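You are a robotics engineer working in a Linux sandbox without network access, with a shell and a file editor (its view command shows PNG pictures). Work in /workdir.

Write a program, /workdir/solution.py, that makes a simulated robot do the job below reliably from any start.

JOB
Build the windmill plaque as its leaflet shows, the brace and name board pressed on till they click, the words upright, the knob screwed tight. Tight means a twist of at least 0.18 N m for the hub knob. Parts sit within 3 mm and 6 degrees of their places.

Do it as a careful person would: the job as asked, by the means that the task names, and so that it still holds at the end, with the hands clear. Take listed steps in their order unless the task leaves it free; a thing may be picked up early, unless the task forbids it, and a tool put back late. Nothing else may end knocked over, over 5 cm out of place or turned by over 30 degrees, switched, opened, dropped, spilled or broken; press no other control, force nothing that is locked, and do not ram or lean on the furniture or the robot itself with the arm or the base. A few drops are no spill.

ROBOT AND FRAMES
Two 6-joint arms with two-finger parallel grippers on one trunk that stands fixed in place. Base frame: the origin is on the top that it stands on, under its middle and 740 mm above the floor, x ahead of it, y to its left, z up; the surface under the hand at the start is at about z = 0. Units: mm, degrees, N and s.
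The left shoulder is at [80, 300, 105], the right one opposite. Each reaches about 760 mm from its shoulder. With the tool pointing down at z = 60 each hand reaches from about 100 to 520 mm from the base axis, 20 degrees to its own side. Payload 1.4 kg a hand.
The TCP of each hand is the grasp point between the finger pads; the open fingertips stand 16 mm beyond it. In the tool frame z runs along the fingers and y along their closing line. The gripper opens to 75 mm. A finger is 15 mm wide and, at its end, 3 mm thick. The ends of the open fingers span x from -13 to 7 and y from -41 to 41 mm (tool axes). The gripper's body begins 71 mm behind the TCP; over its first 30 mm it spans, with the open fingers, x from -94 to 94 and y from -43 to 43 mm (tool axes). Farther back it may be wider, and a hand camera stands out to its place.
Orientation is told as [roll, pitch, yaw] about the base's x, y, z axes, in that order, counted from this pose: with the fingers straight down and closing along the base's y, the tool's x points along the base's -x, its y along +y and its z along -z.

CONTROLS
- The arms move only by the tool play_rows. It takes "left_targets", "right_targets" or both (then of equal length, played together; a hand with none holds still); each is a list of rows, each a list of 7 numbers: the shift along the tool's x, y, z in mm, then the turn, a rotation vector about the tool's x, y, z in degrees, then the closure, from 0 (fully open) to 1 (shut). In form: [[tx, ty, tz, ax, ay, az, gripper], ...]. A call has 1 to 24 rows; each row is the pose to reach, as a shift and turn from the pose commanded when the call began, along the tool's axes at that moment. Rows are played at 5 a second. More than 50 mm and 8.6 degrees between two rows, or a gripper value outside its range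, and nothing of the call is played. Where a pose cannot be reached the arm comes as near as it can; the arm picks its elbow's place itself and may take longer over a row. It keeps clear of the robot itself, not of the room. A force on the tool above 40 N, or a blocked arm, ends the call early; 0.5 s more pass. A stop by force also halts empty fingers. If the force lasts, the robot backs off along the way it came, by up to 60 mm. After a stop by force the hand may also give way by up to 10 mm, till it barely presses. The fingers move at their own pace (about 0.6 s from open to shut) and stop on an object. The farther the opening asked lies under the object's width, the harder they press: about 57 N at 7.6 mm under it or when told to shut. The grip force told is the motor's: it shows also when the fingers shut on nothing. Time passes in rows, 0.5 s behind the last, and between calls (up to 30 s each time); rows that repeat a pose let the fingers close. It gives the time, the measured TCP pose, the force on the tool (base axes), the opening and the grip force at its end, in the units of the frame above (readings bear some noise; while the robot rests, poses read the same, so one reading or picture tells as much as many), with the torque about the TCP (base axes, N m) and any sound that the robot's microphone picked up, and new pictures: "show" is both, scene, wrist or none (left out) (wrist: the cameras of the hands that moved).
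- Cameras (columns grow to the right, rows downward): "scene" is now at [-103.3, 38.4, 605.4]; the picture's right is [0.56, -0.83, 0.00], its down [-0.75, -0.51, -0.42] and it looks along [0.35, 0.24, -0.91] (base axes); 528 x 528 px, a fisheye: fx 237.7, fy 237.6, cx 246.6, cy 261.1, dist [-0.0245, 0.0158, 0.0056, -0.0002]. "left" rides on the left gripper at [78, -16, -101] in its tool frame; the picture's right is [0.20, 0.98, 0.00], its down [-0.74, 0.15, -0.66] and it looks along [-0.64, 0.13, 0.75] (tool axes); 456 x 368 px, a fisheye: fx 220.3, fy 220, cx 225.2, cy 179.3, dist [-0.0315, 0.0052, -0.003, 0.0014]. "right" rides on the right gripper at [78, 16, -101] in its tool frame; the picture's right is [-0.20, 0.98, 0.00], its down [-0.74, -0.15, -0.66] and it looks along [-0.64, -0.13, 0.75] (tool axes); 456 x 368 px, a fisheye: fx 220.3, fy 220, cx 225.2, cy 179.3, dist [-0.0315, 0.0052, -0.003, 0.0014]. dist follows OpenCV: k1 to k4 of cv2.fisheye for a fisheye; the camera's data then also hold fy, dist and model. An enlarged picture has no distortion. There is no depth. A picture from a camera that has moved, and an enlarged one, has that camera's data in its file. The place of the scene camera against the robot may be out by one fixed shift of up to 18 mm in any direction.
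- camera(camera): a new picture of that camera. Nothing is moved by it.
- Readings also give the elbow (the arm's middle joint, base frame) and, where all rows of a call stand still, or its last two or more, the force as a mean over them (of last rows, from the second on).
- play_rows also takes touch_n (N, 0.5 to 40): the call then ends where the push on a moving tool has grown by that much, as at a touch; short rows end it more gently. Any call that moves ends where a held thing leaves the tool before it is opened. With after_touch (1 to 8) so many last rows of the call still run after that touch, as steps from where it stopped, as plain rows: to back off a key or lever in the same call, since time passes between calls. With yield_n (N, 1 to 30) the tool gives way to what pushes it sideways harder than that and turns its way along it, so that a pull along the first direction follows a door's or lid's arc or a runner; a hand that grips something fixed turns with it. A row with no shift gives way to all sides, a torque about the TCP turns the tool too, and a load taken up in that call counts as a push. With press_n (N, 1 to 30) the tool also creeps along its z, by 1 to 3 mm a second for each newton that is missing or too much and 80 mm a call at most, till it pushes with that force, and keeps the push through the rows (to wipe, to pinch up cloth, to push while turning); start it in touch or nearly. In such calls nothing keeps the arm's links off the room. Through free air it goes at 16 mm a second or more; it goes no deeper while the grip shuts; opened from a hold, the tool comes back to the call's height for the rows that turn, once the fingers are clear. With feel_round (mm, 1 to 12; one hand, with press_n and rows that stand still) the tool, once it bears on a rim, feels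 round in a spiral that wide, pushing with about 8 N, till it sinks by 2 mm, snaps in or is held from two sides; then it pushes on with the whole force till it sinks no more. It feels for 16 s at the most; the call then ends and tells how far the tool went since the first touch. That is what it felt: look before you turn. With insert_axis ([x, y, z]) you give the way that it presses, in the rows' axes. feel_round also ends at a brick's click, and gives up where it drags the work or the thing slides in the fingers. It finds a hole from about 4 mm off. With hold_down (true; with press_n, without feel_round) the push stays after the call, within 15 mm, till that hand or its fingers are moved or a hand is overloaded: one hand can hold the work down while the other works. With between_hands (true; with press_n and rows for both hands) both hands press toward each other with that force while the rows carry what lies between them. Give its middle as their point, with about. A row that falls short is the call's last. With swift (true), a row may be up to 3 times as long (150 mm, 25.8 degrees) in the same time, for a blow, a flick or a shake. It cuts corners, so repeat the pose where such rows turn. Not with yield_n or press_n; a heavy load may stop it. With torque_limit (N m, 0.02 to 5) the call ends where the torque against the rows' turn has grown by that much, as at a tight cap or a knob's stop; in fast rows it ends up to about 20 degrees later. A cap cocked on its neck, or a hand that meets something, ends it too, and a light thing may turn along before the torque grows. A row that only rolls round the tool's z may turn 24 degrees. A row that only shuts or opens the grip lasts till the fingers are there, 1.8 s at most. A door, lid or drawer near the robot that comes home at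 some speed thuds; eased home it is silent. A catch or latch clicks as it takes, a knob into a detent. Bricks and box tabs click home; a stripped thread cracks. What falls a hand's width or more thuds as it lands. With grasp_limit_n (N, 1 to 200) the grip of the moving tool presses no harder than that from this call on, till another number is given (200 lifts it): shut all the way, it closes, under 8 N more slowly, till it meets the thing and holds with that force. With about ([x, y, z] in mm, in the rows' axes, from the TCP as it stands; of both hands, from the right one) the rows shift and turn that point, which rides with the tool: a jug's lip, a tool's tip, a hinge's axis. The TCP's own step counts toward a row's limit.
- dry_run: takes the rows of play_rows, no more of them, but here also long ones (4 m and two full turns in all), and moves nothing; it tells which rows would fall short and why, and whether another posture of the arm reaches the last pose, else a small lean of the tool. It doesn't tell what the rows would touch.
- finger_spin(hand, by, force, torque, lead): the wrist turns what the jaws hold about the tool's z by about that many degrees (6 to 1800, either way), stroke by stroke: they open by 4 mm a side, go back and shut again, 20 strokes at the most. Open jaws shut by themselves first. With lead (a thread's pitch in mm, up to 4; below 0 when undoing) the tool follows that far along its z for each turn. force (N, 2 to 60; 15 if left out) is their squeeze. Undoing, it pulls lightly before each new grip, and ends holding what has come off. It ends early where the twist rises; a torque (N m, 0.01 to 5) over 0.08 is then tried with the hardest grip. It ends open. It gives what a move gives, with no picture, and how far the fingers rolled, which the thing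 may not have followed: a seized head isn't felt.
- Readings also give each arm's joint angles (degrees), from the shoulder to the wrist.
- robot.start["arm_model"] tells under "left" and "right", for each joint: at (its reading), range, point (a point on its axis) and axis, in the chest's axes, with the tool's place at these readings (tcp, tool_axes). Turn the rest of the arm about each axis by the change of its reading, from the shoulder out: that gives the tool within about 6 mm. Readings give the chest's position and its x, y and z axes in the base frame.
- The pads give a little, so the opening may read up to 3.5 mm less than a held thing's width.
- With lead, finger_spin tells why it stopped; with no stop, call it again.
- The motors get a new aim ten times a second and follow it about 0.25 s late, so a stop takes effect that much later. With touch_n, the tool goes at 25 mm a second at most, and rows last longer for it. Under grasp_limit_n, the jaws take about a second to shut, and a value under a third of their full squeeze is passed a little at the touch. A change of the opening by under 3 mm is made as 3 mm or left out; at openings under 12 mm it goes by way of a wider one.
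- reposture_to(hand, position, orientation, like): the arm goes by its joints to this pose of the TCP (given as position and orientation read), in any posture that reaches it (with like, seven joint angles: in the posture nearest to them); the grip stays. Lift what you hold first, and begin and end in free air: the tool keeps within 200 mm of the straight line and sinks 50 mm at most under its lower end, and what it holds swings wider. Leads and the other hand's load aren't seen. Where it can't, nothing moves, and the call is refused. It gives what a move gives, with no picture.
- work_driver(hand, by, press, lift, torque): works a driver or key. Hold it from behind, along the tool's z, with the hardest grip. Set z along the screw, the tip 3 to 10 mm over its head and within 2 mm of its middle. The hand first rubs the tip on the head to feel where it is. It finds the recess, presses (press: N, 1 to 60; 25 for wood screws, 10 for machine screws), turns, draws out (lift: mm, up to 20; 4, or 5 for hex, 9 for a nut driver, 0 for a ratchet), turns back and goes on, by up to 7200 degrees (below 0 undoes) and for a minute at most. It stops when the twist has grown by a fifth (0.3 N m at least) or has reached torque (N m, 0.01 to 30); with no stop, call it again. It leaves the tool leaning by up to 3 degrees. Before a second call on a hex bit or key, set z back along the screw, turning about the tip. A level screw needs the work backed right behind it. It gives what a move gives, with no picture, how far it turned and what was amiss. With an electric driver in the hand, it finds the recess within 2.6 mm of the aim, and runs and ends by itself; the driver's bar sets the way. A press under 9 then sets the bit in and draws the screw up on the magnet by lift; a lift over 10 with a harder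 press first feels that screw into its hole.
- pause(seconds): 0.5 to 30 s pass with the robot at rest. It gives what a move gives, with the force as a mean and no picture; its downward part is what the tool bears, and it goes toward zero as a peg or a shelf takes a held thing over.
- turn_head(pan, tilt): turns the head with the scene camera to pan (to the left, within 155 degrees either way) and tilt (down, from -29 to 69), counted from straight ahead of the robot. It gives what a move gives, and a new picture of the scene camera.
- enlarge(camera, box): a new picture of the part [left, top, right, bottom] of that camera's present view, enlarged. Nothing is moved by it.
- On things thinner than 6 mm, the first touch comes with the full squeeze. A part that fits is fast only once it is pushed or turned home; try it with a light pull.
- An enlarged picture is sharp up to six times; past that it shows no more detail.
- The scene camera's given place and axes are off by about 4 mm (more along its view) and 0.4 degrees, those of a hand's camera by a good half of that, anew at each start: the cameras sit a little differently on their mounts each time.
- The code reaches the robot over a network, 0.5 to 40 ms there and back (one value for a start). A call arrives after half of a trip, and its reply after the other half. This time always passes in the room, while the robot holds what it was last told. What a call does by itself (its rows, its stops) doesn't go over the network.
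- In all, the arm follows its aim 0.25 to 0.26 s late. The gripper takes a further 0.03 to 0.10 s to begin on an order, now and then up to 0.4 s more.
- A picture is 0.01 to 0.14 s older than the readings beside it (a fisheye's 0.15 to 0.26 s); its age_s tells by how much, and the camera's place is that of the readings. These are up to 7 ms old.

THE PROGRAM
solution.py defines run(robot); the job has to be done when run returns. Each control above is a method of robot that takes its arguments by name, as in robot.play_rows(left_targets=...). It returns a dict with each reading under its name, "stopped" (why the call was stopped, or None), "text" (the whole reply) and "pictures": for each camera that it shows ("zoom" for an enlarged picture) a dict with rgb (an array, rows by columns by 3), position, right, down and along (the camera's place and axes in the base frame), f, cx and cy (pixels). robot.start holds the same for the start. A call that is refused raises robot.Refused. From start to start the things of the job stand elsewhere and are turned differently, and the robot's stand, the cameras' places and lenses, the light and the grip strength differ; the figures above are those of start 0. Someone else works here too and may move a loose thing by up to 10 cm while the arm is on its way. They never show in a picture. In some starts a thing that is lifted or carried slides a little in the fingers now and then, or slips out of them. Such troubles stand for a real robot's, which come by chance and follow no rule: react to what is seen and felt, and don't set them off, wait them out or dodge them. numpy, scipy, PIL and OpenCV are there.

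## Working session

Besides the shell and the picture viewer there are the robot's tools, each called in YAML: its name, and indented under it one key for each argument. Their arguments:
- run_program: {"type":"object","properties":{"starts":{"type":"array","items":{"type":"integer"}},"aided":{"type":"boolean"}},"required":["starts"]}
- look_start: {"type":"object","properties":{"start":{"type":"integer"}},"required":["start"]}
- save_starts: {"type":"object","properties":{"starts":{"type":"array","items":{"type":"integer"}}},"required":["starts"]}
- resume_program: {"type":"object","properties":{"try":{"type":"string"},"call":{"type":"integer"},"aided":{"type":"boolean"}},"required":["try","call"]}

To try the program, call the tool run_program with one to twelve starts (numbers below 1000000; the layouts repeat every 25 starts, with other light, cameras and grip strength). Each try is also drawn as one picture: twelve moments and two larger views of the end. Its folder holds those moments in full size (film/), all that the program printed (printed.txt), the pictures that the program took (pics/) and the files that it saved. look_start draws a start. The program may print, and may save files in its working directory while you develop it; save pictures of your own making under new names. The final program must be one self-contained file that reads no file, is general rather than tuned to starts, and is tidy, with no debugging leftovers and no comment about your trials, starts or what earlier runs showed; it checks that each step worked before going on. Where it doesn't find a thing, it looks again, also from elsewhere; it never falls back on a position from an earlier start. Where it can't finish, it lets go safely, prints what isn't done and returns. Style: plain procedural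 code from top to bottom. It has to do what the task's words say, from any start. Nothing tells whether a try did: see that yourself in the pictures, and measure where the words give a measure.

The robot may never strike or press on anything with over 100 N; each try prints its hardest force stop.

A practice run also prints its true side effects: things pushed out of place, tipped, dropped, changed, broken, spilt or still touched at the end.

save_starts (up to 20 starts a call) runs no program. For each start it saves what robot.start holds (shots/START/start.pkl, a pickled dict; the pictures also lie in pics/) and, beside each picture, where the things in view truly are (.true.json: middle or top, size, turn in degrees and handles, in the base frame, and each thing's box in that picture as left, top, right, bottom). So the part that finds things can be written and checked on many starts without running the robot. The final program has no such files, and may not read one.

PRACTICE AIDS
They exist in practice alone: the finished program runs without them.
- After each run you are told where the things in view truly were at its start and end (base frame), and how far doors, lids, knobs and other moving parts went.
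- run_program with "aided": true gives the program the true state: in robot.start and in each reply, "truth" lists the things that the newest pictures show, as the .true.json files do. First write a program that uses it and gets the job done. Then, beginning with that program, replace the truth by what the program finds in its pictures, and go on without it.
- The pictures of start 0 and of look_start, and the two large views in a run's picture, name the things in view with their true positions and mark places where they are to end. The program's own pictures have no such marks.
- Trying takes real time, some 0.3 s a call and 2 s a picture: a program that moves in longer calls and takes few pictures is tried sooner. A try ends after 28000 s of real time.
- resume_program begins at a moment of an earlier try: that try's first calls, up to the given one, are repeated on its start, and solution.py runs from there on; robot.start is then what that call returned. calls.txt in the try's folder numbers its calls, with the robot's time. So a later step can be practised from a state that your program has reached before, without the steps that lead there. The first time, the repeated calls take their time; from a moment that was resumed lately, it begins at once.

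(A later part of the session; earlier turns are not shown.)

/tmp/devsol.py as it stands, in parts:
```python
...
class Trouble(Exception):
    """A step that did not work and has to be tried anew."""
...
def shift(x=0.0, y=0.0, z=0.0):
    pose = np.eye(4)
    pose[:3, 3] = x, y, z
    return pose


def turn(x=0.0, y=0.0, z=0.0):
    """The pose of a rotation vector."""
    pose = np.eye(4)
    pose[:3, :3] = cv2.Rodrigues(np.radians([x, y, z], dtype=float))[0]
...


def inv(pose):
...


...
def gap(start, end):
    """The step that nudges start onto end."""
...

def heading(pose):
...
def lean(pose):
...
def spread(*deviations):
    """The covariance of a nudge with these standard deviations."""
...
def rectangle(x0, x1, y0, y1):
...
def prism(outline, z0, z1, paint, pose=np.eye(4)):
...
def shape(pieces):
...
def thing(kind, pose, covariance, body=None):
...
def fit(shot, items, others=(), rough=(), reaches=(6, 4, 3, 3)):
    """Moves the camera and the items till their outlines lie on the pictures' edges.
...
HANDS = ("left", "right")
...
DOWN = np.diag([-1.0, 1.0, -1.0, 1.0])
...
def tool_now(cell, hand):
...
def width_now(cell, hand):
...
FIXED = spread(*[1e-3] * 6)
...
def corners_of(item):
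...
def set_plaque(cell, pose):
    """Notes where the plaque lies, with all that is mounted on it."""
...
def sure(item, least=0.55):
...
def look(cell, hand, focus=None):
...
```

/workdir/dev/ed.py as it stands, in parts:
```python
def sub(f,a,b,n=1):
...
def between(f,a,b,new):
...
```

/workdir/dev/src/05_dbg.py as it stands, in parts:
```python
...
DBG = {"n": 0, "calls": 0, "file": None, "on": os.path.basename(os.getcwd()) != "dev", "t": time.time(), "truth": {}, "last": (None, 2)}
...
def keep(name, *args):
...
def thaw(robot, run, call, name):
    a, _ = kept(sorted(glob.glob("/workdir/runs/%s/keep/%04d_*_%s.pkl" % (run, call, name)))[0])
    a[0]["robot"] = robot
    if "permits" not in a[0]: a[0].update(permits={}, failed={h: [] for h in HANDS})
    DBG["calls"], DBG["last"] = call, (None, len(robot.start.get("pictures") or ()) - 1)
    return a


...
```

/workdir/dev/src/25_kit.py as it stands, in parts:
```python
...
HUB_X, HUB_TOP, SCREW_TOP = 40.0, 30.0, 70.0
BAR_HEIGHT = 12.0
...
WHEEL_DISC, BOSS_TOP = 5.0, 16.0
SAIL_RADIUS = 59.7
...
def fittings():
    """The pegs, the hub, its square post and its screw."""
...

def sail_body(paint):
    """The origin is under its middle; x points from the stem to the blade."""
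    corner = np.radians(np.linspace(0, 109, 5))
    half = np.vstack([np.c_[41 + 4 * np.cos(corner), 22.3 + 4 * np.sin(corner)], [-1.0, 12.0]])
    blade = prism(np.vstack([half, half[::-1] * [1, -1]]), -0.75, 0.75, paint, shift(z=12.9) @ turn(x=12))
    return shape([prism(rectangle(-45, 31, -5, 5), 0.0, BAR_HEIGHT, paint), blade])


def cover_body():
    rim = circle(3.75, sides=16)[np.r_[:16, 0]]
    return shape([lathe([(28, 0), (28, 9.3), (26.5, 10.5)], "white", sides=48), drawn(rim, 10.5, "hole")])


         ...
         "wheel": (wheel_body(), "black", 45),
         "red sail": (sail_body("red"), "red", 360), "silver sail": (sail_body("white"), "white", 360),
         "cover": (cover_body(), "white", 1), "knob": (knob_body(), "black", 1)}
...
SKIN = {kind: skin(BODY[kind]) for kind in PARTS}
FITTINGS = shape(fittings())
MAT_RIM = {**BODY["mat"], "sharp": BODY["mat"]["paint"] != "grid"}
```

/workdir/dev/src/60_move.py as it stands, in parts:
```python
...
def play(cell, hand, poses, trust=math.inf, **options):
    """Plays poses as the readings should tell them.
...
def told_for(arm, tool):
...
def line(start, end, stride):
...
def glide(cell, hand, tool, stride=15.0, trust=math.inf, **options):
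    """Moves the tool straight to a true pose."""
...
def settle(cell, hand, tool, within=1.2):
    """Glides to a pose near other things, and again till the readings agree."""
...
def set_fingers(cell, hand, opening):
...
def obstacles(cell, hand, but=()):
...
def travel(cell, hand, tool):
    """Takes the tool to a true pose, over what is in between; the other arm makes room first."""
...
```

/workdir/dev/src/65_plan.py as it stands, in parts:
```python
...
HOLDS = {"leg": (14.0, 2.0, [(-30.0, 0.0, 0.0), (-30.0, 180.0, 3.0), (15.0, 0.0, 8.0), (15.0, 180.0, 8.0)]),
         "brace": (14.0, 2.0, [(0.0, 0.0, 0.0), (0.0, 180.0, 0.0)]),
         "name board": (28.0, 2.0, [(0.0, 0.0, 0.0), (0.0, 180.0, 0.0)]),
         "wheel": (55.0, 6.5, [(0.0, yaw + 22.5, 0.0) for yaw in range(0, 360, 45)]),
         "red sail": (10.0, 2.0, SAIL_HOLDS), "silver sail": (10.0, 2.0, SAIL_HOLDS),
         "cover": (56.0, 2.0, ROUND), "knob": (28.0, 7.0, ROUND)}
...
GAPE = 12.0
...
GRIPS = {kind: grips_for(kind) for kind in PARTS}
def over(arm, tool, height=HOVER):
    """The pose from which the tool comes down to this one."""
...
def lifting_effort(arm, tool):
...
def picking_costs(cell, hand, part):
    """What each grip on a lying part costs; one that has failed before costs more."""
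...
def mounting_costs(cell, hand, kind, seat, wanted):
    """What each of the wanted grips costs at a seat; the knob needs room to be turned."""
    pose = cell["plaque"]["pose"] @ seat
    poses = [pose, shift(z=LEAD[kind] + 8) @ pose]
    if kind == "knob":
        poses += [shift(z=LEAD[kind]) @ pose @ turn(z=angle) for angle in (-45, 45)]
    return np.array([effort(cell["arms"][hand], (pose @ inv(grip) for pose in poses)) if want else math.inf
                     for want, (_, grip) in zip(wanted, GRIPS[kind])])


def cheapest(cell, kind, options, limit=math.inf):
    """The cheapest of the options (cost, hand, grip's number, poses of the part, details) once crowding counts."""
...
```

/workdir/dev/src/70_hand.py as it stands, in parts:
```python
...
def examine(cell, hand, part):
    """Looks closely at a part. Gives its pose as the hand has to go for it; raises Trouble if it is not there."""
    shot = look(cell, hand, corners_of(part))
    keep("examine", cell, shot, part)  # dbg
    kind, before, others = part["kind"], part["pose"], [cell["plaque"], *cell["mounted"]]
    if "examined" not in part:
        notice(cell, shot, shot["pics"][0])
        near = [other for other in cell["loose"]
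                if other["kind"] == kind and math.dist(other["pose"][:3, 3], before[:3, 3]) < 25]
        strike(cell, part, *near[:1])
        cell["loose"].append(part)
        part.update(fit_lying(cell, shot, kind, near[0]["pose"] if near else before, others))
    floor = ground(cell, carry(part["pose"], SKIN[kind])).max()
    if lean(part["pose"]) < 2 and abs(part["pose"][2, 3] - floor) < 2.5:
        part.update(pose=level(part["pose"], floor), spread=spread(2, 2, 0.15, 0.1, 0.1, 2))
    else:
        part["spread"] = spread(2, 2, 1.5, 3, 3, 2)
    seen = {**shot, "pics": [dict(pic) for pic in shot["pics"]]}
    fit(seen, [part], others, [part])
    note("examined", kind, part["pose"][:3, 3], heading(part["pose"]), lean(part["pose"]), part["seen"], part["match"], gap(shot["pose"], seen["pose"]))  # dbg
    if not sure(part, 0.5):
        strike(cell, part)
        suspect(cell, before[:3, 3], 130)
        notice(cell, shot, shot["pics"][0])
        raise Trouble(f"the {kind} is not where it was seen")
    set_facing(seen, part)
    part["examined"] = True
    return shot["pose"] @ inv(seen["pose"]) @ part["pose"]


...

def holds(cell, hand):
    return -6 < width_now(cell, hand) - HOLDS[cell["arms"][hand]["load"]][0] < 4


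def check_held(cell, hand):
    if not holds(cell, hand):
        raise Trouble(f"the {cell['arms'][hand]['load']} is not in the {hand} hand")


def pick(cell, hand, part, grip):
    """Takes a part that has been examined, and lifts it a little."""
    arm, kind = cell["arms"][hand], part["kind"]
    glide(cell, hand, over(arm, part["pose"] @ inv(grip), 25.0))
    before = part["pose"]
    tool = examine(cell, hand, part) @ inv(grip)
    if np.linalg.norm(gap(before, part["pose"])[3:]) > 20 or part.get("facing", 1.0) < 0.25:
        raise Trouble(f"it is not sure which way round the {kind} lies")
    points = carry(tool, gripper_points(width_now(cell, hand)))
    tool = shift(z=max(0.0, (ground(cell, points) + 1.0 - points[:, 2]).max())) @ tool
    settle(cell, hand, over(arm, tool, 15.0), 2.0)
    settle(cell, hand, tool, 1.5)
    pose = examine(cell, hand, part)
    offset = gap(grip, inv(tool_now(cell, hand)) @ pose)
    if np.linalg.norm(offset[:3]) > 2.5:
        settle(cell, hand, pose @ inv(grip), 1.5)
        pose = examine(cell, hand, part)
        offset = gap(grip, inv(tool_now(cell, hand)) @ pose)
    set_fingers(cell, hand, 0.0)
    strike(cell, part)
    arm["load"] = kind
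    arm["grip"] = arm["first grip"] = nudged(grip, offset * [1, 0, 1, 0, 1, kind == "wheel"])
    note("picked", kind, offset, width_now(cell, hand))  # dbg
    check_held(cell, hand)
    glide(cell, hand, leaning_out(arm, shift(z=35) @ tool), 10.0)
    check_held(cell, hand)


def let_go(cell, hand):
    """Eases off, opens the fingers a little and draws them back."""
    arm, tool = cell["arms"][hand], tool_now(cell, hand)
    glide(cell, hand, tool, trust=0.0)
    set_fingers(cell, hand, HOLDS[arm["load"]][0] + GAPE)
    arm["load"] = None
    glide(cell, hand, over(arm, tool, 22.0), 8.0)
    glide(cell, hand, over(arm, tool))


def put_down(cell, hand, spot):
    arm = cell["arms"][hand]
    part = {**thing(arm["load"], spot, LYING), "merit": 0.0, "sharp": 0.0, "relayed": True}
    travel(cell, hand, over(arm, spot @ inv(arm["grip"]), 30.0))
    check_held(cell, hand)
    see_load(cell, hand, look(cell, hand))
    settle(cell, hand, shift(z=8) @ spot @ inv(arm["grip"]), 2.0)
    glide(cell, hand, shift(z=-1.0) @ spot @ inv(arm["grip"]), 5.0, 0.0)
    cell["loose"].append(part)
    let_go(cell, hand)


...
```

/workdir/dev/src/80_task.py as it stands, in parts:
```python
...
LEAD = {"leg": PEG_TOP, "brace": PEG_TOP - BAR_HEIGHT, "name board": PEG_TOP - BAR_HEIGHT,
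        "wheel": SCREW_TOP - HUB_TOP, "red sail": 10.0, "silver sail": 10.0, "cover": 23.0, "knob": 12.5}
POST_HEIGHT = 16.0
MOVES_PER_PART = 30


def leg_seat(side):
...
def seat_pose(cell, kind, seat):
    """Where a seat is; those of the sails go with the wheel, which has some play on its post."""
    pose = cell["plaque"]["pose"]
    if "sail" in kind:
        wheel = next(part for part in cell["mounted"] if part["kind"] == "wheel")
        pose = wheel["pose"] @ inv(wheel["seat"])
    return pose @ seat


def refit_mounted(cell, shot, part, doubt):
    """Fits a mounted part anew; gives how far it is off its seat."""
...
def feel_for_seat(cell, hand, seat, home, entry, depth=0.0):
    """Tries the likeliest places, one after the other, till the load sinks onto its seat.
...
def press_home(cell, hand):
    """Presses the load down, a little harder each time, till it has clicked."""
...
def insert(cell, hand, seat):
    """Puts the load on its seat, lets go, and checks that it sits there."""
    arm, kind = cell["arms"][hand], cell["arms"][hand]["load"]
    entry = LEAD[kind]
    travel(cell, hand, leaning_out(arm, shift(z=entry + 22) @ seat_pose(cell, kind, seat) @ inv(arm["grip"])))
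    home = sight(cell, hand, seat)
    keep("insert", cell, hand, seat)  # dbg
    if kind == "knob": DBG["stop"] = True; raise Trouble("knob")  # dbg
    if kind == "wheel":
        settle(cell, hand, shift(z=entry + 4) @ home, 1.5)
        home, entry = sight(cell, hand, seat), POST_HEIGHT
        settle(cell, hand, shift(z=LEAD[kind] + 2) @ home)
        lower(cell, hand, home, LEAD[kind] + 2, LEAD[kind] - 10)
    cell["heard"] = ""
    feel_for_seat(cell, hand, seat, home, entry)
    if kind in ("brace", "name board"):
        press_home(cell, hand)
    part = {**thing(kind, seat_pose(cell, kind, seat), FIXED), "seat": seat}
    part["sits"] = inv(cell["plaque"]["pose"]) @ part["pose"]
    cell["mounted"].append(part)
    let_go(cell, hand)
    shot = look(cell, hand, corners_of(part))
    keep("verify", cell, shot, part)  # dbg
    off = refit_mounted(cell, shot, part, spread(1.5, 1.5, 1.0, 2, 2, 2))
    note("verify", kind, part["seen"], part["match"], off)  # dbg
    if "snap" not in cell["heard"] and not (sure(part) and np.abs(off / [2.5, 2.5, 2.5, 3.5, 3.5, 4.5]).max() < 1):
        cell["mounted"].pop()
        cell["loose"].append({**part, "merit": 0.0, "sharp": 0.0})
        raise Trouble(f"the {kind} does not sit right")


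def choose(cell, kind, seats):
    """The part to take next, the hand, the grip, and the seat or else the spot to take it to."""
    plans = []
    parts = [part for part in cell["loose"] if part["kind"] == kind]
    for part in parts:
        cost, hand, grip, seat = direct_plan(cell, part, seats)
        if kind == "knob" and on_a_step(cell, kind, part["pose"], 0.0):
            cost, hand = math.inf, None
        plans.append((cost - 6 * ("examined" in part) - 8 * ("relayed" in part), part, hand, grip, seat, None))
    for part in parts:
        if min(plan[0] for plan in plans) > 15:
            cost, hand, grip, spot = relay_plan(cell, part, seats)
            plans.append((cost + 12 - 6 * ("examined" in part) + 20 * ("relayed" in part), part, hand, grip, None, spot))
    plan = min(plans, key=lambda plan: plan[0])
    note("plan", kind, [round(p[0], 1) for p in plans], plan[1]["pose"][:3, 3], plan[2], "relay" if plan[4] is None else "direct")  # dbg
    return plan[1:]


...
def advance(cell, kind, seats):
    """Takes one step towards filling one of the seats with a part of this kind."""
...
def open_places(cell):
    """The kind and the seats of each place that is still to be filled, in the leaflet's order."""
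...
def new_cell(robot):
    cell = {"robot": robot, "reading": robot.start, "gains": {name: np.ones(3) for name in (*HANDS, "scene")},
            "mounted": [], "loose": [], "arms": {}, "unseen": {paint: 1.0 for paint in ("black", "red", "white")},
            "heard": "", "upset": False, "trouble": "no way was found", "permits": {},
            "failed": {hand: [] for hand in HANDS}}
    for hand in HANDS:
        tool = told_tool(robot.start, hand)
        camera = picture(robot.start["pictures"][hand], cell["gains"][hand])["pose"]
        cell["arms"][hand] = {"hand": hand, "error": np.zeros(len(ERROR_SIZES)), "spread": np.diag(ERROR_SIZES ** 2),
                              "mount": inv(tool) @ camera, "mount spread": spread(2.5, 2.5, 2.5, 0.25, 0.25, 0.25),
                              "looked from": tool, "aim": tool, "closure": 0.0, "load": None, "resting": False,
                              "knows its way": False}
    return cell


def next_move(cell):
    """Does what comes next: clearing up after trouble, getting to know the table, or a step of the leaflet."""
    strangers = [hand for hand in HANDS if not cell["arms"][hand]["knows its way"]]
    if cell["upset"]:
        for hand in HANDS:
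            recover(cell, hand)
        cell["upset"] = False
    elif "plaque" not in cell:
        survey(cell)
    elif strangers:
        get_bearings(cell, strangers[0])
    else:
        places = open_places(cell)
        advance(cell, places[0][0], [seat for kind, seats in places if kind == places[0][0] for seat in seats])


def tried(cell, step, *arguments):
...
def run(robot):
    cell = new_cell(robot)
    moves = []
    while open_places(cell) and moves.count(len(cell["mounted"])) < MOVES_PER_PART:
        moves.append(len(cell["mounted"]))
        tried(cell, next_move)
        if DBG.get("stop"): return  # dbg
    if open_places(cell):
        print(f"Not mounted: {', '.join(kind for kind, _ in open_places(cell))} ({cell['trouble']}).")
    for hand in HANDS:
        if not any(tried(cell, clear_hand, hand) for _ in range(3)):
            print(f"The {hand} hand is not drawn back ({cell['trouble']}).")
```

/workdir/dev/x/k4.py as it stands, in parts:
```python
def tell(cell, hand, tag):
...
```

```bash
cd /workdir/dev; . ./rc; python3 - <<'E'
from ed import *
# the rotor body
between('25_kit.py','def sail_body','def cover_body','''def sail_pieces(paint, pose=np.eye(4)):
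    """The origin is under its middle; x points from the stem to the blade."""
    corner = np.radians(np.linspace(0, 109, 5))
    half = np.vstack([np.c_[41 + 4 * np.cos(corner), 22.3 + 4 * np.sin(corner)], [-1.0, 12.0]])
    blade = prism(np.vstack([half, half[::-1] * [1, -1]]), -0.75, 0.75, paint, pose @ shift(z=12.9) @ turn(x=12))
    return [prism(rectangle(-45, 31, -5, 5), 0.0, BAR_HEIGHT, paint, pose), blade]


''')
sub('25_kit.py','''"red sail": (sail_body("red"), "red", 360), "silver sail": (sail_body("white"), "white", 360),''','''"red sail": (shape(sail_pieces("red")), "red", 360),
         "silver sail": (shape(sail_pieces("white")), "white", 360),''')
sub('25_kit.py','FITTINGS = shape(fittings())\n','''FITTINGS = shape(fittings())
ALL_SAILS = shape([piece for angle in range(0, 360, 45)
                   for piece in sail_pieces("white" if angle % 90 else "red", turn(z=angle) @ shift(SAIL_RADIUS))])
''')
sub('65_plan.py','''        poses += [shift(z=LEAD[kind]) @ pose @ turn(z=angle) for angle in (-45, 45)]''','''        poses += [shift(z=THREAD) @ pose @ turn(z=share * FIRST_STROKE) for share in (0.5, 1.0)]''')
s=open('src/65_plan.py').read()
s+='''def turning_plan(cell, part, angles):
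    """(hand, grip, angle) for turning a part on the hub; the fewer strokes of that angle it takes, the better."""
    kind, options = part["kind"], []
    for hand in HANDS:
        solids = obstacles(cell, hand, [part])
        for number, cost in enumerate(picking_costs(cell, hand, part)):
            strain = 0.0
            for angle in angles if math.isfinite(cost) else ():
                turned = part["pose"] @ turn(z=angle)
                strain = max(strain, lifting_effort(cell["arms"][hand], turned @ inv(GRIPS[kind][number][1])))
                stays = [(part["pose"], solids), (turned, solids)]
                options.append((cost + strain + 2400 / abs(angle), hand, number, stays, angle))
    _, option = cheapest(cell, kind, options)
    if option is None:
        raise Trouble(f"no hand can turn the {kind}")
    note("turning", kind, _, option[1], option[4], lean(GRIPS[kind][option[2]][1] @ DOWN))  # dbg
    return option[1], GRIPS[kind][option[2]][1], option[4]


'''
open('src/65_plan.py','w').write(s)
sub('80_task.py','POST_HEIGHT = 16.0\n','''POST_HEIGHT = 16.0
# The knob's thread: its length and its pitch, the turn that starts it, and the twist (N m) that it is tightened with.
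THREAD, PITCH, FIRST_STROKE, TWIST = 6.5, 1.0, -80.0, 0.35
''')
sub('80_task.py','''    if kind == "knob": DBG["stop"] = True; raise Trouble("knob")  # dbg
''','')
sub('80_task.py','''    feel_for_seat(cell, hand, seat, home, entry)
    if kind in ("brace", "name board"):
        press_home(cell, hand)
    part = {**thing(kind, seat_pose(cell, kind, seat), FIXED), "seat": seat}
    part["sits"] = inv(cell["plaque"]["pose"]) @ part["pose"]
    cell["mounted"].append(part)
    let_go(cell, hand)
''','''    depth = THREAD if kind == "knob" else 0.0
    feel_for_seat(cell, hand, seat, home, entry, depth)
    if kind in ("brace", "name board"):
        press_home(cell, hand)
    part = {**thing(kind, shift(z=depth) @ seat_pose(cell, kind, seat), FIXED), "seat": seat}
    part["sits"] = inv(cell["plaque"]["pose"]) @ part["pose"]
    cell["mounted"].append(part)
    arm["load"] = None
    if kind == "knob":
        swivel(cell, hand, shift(z=-2.5) @ part["pose"], arm["grip"], FIRST_STROKE)
    let_go(cell, hand, kind)
''')
sub('80_task.py','''    off = refit_mounted(cell, shot, part, spread(1.5, 1.5, 1.0, 2, 2, 2))
''','''    off = refit_mounted(cell, shot, part, spread(1.5, 1.5, 1.0, 2, 2, 2)) - [0, 0, depth, 0, 0, 0]
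''')
between('70_hand.py','def let_go','def put_down','''def let_go(cell, hand, kind):
    """Eases off, opens the fingers a little and draws them back."""
    arm, tool = cell["arms"][hand], tool_now(cell, hand)
    glide(cell, hand, tool, trust=0.0)
    set_fingers(cell, hand, HOLDS[kind][0] + GAPE)
    glide(cell, hand, over(arm, tool, 22.0), 8.0)
    glide(cell, hand, over(arm, tool))


''')
sub('70_hand.py','''    cell["loose"].append(part)
    let_go(cell, hand)''','''    cell["loose"].append(part)
    arm["load"] = None
    let_go(cell, hand, part["kind"])''')
between('70_hand.py','def holds(','def pick(','''def holds(cell, hand, kind):
    return -6 < width_now(cell, hand) - HOLDS[kind][0] < 4


def check_held(cell, hand, kind=None):
    kind = kind or cell["arms"][hand]["load"]
    if not holds(cell, hand, kind):
        raise Trouble(f"the {kind} is not in the {hand} hand")


''')
sub('70_hand.py','not holds(cell, hand):','not holds(cell, hand, arm["load"]):')
sub('80_task.py','def choose(','''def mounted(cell, kind):
    return next(part for part in cell["mounted"] if part["kind"] == kind)


def swivel(cell, hand, pose, grip, angle, **options):
    """Turns the hand about a pose's axis, from where it is to this angle."""
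    arm = cell["arms"][hand]
    start = heading(inv(pose) @ tool_now(cell, hand) @ grip)
    angles = np.linspace(start, angle, math.ceil(abs(angle - start) / 6) + 2)[1:]
    poses = [told_for(arm, pose @ turn(z=each) @ inv(grip)) for each in angles]
    return play(cell, hand, line(arm["aim"], poses[0], 10.0) + poses[1:] + poses[-1:], 0.0, **options)


def reach_round(cell, hand, part, grip):
    """Brings the opened fingers down around a part on the hub."""
    arm = cell["arms"][hand]
    cell["failed"][hand].append(part["pose"] @ inv(grip))
    set_fingers(cell, hand, HOLDS[part["kind"]][0] + GAPE)
    travel(cell, hand, over(arm, part["pose"] @ inv(grip)))
    look(cell, hand)
    settle(cell, hand, over(arm, part["pose"] @ inv(grip), 25.0), 2.0)
    look(cell, hand)
    settle(cell, hand, part["pose"] @ inv(grip))


def tighten(cell):
    """Screws the knob down stroke by stroke, till it has twice stood the twist with its foot on the cover."""
    keep("tighten", cell)  # dbg
    knob = mounted(cell, "knob")
    hand, grip, stroke = turning_plan(cell, knob, range(-30, -151, -20))
    reach_round(cell, hand, knob, grip)
    stood = 0
    for _ in range(math.ceil(1.5 * THREAD / PITCH * 360 / -stroke)):
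        shot = look(cell, hand, corners_of(knob))
        height = refit_mounted(cell, shot, knob, spread(0.3, 0.3, 1.0, 0.1, 0.1, 0.1))[2]
        knob["sits"] = shift(z=np.clip(height, 0.0, THREAD)) @ knob["seat"]
        set_plaque(cell, cell["plaque"]["pose"])
        settle(cell, hand, knob["pose"] @ inv(grip))
        set_fingers(cell, hand, 0.0)
        check_held(cell, hand, "knob")
        reply = swivel(cell, hand, shift(z=-1.5) @ knob["pose"], grip, stroke, torque_limit=TWIST)
        firm = "torque" in (reply["stopped"] or "") or reply[hand + "_wrist_torque"][2] > TWIST - 0.05
        stood = stood + 1 if firm and height < 2.5 else 0
        note("stroke", height, knob["seen"], knob["match"], heading(inv(knob["pose"]) @ tool_now(cell, hand) @ grip), reply[hand + "_wrist_torque"], firm, cell["heard"])  # dbg
        if stood == 2:
            cell["tight"] = True
            let_go(cell, hand, "knob")
            return
        set_fingers(cell, hand, HOLDS["knob"][0] + GAPE)
        swivel(cell, hand, knob["pose"], grip, 0.0)
    raise Trouble("the knob does not get tight")


def sails_turned(cell, hand):
    """How far the sails stand turned about the hub."""
    hub = cell["plaque"]["pose"] @ shift(HUB_X, 0, HUB_TOP + WHEEL_DISC)
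    shot = look(cell, hand)
    keep("sails", cell, shot)  # dbg
    sails = thing("sails", hub, spread(0.4, 0.4, 0.3, 0.1, 0.1, 3.0), ALL_SAILS)
    fit({**shot, "spread": FIXED}, [sails], [mounted(cell, "cover"), mounted(cell, "knob")], [sails])
    note("sails", sails["seen"], sails["match"], gap(hub, sails["pose"]))  # dbg
    if not sure(sails, 0.4):
        raise Trouble("the sails are not to be seen")
    return heading(inv(cell["plaque"]["pose"]) @ sails["pose"])


def straighten(cell):
    """Tightening drags the wheel round within its play on the post; turning the cover back takes it along."""
    keep("straighten", cell)  # dbg
    cover = mounted(cell, "cover")
    hand, grip, stroke = turning_plan(cell, cover, [20])
    reach_round(cell, hand, cover, grip)
    set_fingers(cell, hand, 0.0)
    check_held(cell, hand, "cover")
    angle = 0.0
    while abs(turned := sails_turned(cell, hand)) > 0.6 and abs(angle) < stroke:
        angle -= np.clip(turned, -3.0, 3.0)
        swivel(cell, hand, cover["pose"], grip, angle)
    let_go(cell, hand, "cover")
    cell["straight"] = True


def choose(''')
sub('80_task.py','''        wheel = next(part for part in cell["mounted"] if part["kind"] == "wheel")
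''','''        wheel = mounted(cell, "wheel")
''')
sub('80_task.py','''    else:
        places = open_places(cell)
        advance(cell, places[0][0], [seat for kind, seats in places if kind == places[0][0] for seat in seats])
''','''    elif places := open_places(cell):
        advance(cell, places[0][0], [seat for kind, seats in places if kind == places[0][0] for seat in seats])
    elif not cell["tight"]:
        tighten(cell)
    else:
        straighten(cell)
''')
sub('80_task.py','"permits": {},','"permits": {},\n            "tight": False, "straight": False,')
sub('80_task.py','while open_places(cell) and moves','while not cell["straight"] and moves')
sub('05_dbg.py','''    DBG["calls"], DBG["last"] = call''','''    for k in ("tight", "straight"): a[0].setdefault(k, False)
    DBG["calls"], DBG["last"] = call''')
s=open('x/k4.py').read()
s=s[:s.index('def arc')]+'''plain_note = note
def note(*a):
    plain_note(*a)
    if a[0] in ("stroke", "sails", "verify"): tell(DBG["cell"], "right", a[0])


def run(robot):
    cell, hand, seat, span = thaw(robot, "023_start1", 831, "insert")
    DBG["cell"] = cell
    insert(cell, hand, seat)
    tighten(cell)
    straighten(cell)
    tell(cell, "right", "end")
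'''
open('x/k5.py','w').write(s)
E
cd ..; python3 dev/build.py dev/x/k5.py
```

```text
2324 lines
```

resume_program:
  try: "023_start1"
  call: 831
  aided: true

```text
start 1: the program ran to its end; ended at 1222 s after 266 calls; force stops 0; side effects: none; picture: runs/028_start1/film.png
truly, at the start (base frame, mm): pallet plaque middle [340.0, -20.0, 52.0], turned -90.0 degrees; tower leg middle [430.0, 181.0, 15.0], turned -1.0 degrees; tower leg middle [430.0, 135.0, 15.0], turned 1.0 degrees; slotted wheel middle [477.0, 385.0, 17.0], turned 150.0 degrees; red windmill sail middle [201.0, -196.0, 19.0], turned 1.0 degrees; silver windmill sail middle [479.0, -220.0, 19.0], turned -85.0 degrees; red windmill sail middle [221.0, -350.0, 19.0], turned -87.0 degrees; silver windmill sail middle [307.0, -220.0, 19.0], turned -89.0 degrees; red windmill sail middle [307.0, -350.0, 19.0], turned -91.0 degrees; silver windmill sail middle [258.0, -444.0, 19.0], turned 179.0 degrees; red windmill sail middle [393.0, -220.0, 19.0], turned -95.0 degrees; silver windmill sail middle [409.0, -366.0, 19.0], turned 3.0 degrees; white hub cover middle [216.0, 358.0, 15.0], turned -103.0 degrees; tower brace middle [305.0, 175.0, 15.0], turned -86.0 degrees; red name board middle [290.0, 320.0, 15.0], turned -93.0 degrees; hub knob middle [167.0, 156.0, 20.0], turned -110.0 degrees
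truly, at the end (base frame, mm): pallet plaque middle [340.0, -21.0, 52.0], turned -90.0 degrees; tower leg middle [273.0, 11.0, 31.0], turned -15.0 degrees; tower leg middle [272.0, -52.0, 31.0], turned 15.0 degrees; slotted wheel middle [380.0, -21.0, 63.0], turned 90.0 degrees; red windmill sail middle [380.0, -80.0, 69.0], turned -90.0 degrees; silver windmill sail middle [338.0, 20.0, 69.0], turned 136.0 degrees; red windmill sail middle [439.0, -21.0, 69.0], turned 1.0 degrees; silver windmill sail middle [423.0, -61.0, 69.0], turned -42.0 degrees; red windmill sail middle [380.0, 38.0, 69.0], turned 90.0 degrees; silver windmill sail middle [338.0, -63.0, 69.0], turned -135.0 degrees; red windmill sail middle [320.0, -22.0, 69.0], turned -179.0 degrees; silver windmill sail middle [422.0, 21.0, 69.0], turned 45.0 degrees; white hub cover middle [380.0, -21.0, 77.0], turned -107.0 degrees; tower brace middle [262.0, -20.0, 43.0], turned -90.0 degrees; red name board middle [214.0, -20.0, 43.0], turned -90.0 degrees; hub knob middle [380.0, -21.0, 97.0], turned -165.0 degrees
```

```bash
cd /workdir/dev; ./lg 028_start1 0 2000 | grep -v "load knob\|'t: " | sed 's/ F \[.*//' | cut -c1-150 | tail -90; grep CRASH ../runs/028_start1/log.txt
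```

```text
[834] off seat [-0.48 1.24 30.51 2.39 -1.99 0.38]
[837] off seat [1.16 0.93 18.97 0.06 -0.16 0.09]
[838] try [0. 0.] [0.27 -0.07]
[841] stirred [-0.35 1.15 9.59] [-1.7, -1.8, -1.7]
[842] down 3.50 [-0.54 1.38 6. ] [2.5, 1.3, 1.7]
[844] off seat [-0.26 1.01 6.14 0.33 -0.3 -0.3 ]
[851] verify knob 120 0.78 [0.1 -0.05 -0.99 0.07 -1.12 -0.07]
[852] T verify [380.0, -20.0, 103.0] 177.00 0 [88.0, 118.0] P [340.0, -20.0, 52.0] -90.00 W 90.00 -104.00
[852] turning knob 33.30 left -110 24.00
[865] stroke 5.94 166 0.86 -109.44 [0.06, -0.02, 0.05] False
[866] T stroke [380.0, -20.0, 103.0] 67.00 0 [88.0, 118.0] P [340.0, -20.0, 52.0] -90.00 W 90.00 -104.00
[875] stroke 5.49 163 0.88 -109.75 [0.04, -0.07, 0.08] False
[876] T stroke [380.0, -20.0, 103.0] -43.00 0 [88.0, 118.0] P [340.0, -20.0, 52.0] -90.00 W 90.00 -104.00
[885] stroke 5.28 164 0.87 -109.79 [-0.1, -0.01, 0.05] False
[886] T stroke [380.0, -20.0, 102.0] -154.00 0 [87.0, 117.0] P [340.0, -20.0, 52.0] -90.00 W 90.00 -104.00
[895] stroke 4.97 163 0.86 -109.30 [0.0, -0.05, 0.07] False
[896] T stroke [380.0, -20.0, 102.0] 97.00 0 [87.0, 117.0] P [340.0, -20.0, 52.0] -90.00 W 90.00 -104.00
[905] stroke 4.72 166 0.84 -109.35 [0.05, 0.01, 0.1] False
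[906] T stroke [380.0, -20.0, 102.0] -13.00 0 [87.0, 117.0] P [340.0, -20.0, 52.0] -90.00 W 90.00 -104.00
[915] stroke 4.44 163 0.84 -109.54 [0.05, 0.01, 0.05] False
[916] T stroke [380.0, -20.0, 102.0] -123.00 0 [87.0, 117.0] P [340.0, -20.0, 52.0] -90.00 W 90.00 -104.00
[925] stroke 4.08 165 0.86 -109.39 [-0.07, -0.21, 0.03] False
[926] T stroke [380.0, -20.0, 101.0] 129.00 0 [86.0, 116.0] P [340.0, -20.0, 52.0] -90.00 W 90.00 -104.00
[935] stroke 3.86 165 0.85 -109.68 [0.04, -0.07, 0.05] False
[936] T stroke [380.0, -20.0, 101.0] 20.00 0 [86.0, 116.0] P [340.0, -20.0, 52.0] -90.00 W 90.00 -104.00
[946] stroke 3.41 164 0.86 -109.72 [-0.05, -0.1, 0.0] False
[947] T stroke [380.0, -20.0, 101.0] -90.00 0 [86.0, 116.0] P [340.0, -20.0, 52.0] -90.00 W 90.00 -104.00
[956] stroke 3.18 165 0.84 -109.61 [-0.09, -0.1, 0.03] False
[957] T stroke [380.0, -20.0, 100.0] 159.00 0 [85.0, 115.0] P [340.0, -20.0, 52.0] -90.00 W 90.00 -104.00
[966] stroke 2.79 165 0.85 -109.52 [-0.19, -0.26, 0.07] False
[967] T stroke [380.0, -21.0, 100.0] 51.00 0 [85.0, 115.0] P [340.0, -20.0, 52.0] -90.00 W 90.00 -104.00
[977] stroke 2.49 164 0.83 -109.55 [0.2, 0.07, 0.09] False
[978] T stroke [380.0, -21.0, 100.0] -58.00 0 [85.0, 115.0] P [340.0, -20.0, 52.0] -90.00 W 90.00 -104.00
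[987] stroke 2.29 163 0.83 -109.39 [0.05, 0.0, 0.04] False
[988] T stroke [380.0, -21.0, 99.0] -168.00 0 [84.0, 114.0] P [340.0, -20.0, 52.0] -90.00 W 90.00 -104.00
[997] stroke 1.94 163 0.86 -109.26 [-0.1, -0.02, 0.09] False
[998] T stroke [380.0, -21.0, 99.0] 82.00 0 [84.0, 114.0] P [340.0, -21.0, 52.0] -90.00 W 90.00 -104.00
[1007] stroke 1.66 165 0.86 -109.11 [-0.06, 0.26, 0.01] False
[1008] T stroke [380.0, -21.0, 99.0] -25.00 0 [84.0, 114.0] P [340.0, -21.0, 52.0] -90.00 W 90.00 -104.00
[1017] stroke 1.28 163 0.85 -109.58 [-0.13, -0.24, 0.04] False
[1018] T stroke [380.0, -21.0, 99.0] -135.00 0 [84.0, 114.0] P [340.0, -21.0, 52.0] -90.00 W 90.00 -104.00
[1027] stroke 1.06 163 0.85 -109.20 [0.17, 0.18, 0.07] False
[1028] T stroke [380.0, -21.0, 98.0] 115.00 0 [83.0, 113.0] P [340.0, -21.0, 52.0] -90.00 W 90.00 -104.00
[1037] stroke 0.78 164 0.86 -109.43 [0.04, -0.01, 0.04] False
[1038] T stroke [380.0, -21.0, 98.0] 5.00 0 [83.0, 113.0] P [340.0, -20.0, 52.0] -90.00 W 89.00 -105.00
[1048] stroke 0.38 127 0.88 -109.55 [-0.06, -0.2, 0.09] False
[1049] T stroke [380.0, -21.0, 98.0] -104.00 0 [83.0, 113.0] P [340.0, -20.0, 52.0] -90.00 W 88.00 -107.00
[1060] stopped stopped in row 15 (left hand): the torque grew by the amount asked; the commanded pose is now the measured one [-3.2, 2.7, 0.8]
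[1060] stroke 0.12 123 0.88 -70.72 [-0.09, -0.28, -0.12] True
[1061] T stroke [380.0, -21.0, 97.0] -163.00 0 [82.0, 112.0] P [340.0, -21.0, 52.0] -90.00 W 86.00 -112.00
[1068] stopped stopped in row 5 (left hand): the torque grew by the amount asked; the commanded pose is now the measured one [-1.7, 2.3, 1.2]
[1068] stroke -0.03 124 0.88 -11.21 [0.05, 0.07, -0.09] True
[1069] T stroke [380.0, -21.0, 97.0] -170.00 0 [82.0, 112.0] P [340.0, -21.0, 52.0] -90.00 W 86.00 -113.00
[1073] turning cover 131.58 left 20 12.00
[1082] sails 574 0.73 [-0.39 -0.46 -0.06 0.13 0.06 -4.05]
[1083] T sails [380.0, -21.0, 97.0] -169.00 0 [82.0, 112.0] P [340.0, -21.0, 52.0] -90.00 W 86.00 -113.00
[1085] sails 569 0.74 [-0.48 -0.59 -0.04 0.14 0.02 -3.11]
[1086] T sails [380.0, -21.0, 97.0] -168.00 0 [82.0, 112.0] P [340.0, -21.0, 52.0] -90.00 W 87.00 -112.00
[1088] sails 572 0.74 [-0.41 -0.42 0.01 0.14 0.05 -1.7 ]
[1089] T sails [380.0, -21.0, 97.0] -167.00 0 [82.0, 112.0] P [340.0, -21.0, 52.0] -90.00 W 89.00 -109.00
[1091] sails 571 0.74 [-0.35 -0.51 0.03 0.16 0.03 -0.18]
[1092] T sails [380.0, -21.0, 97.0] -165.00 0 [82.0, 112.0] P [340.0, -21.0, 52.0] -90.00 W 90.00 -107.00
[1097] T end [380.0, -21.0, 97.0] -165.00 0 [82.0, 112.0] P [340.0, -21.0, 52.0] -90.00 W 90.00 -107.00
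```

```bash
cd /workdir; ls; ls dev dev/src dev/x; wc -l dev/src/*; cat dev/build.py
```

```text
dev
pics
runs
shots
solution.py
start0
dev:
__pycache__
b1.py
b2.py
b3.py
ba.py
ba2.py
bound.pkl
build.py
c1.py
c2.py
cal.pkl
cols.pkl
crop.py
crop2.py
ed.py
env.py
j1.py
j2.py
j3.py
j4.py
k1.py
k2.py
kin0.py
l1.py
lg
lib0.py
m1.py
m10.py
m11.py
m12.py
m2.py
m3.py
m4.py
m5.py
m6.py
m7.py
m8.py
m9.py
mont.py
o1.py
old
p1.py
parts.py
plaque.pkl
q1.py
q2.py
rc
rp.py
src
survey.pkl
t1.py
t2.py
t3.py
t4.py
t5.py
v1.py
w1.py
x

dev/src:
00_head.py
05_dbg.py
10_pose.py
20_solids.py
25_kit.py
30_cam.py
35_fit.py
40_arm.py
50_look.py
55_find.py
60_move.py
65_plan.py
70_hand.py
80_task.py
99_dbg.py

dev/x:
feel.py
k1.py
k2.py
k3.py
k4.py
k5.py
knobview.py
probe.py
scan.py
scan2.py
    23 dev/src/00_head.py
    74 dev/src/05_dbg.py
    67 dev/src/10_pose.py
   123 dev/src/20_solids.py
   110 dev/src/25_kit.py
   149 dev/src/30_cam.py
   160 dev/src/35_fit.py
   149 dev/src/40_arm.py
   154 dev/src/50_look.py
   186 dev/src/55_find.py
   213 dev/src/60_move.py
   209 dev/src/65_plan.py
   289 dev/src/70_hand.py
   383 dev/src/80_task.py
    12 dev/src/99_dbg.py
  2301 total
import glob,sys,re
def source(dbg=True,extra=''):
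    out=''
    for f in sorted(glob.glob('/workdir/dev/src/*.py')):
        if 'dbg' in f and not dbg: continue
        t=open(f).read()
        if '99_dbg' in f: t='\n\n'+extra+t
        if not dbg: t=''.join(l for l in t.splitlines(True) if not l.rstrip().endswith('# dbg'))
        out+=t
    return out.rstrip()+'\n'
if __name__=='__main__':
    final='final' in sys.argv
    t=source(not final,''.join(open(a).read() for a in sys.argv[1:] if a.endswith('.py')))
    compile(t,'solution.py','exec');open('/workdir/solution.py','w').write(t);print(len(t.splitlines()),'lines')
```

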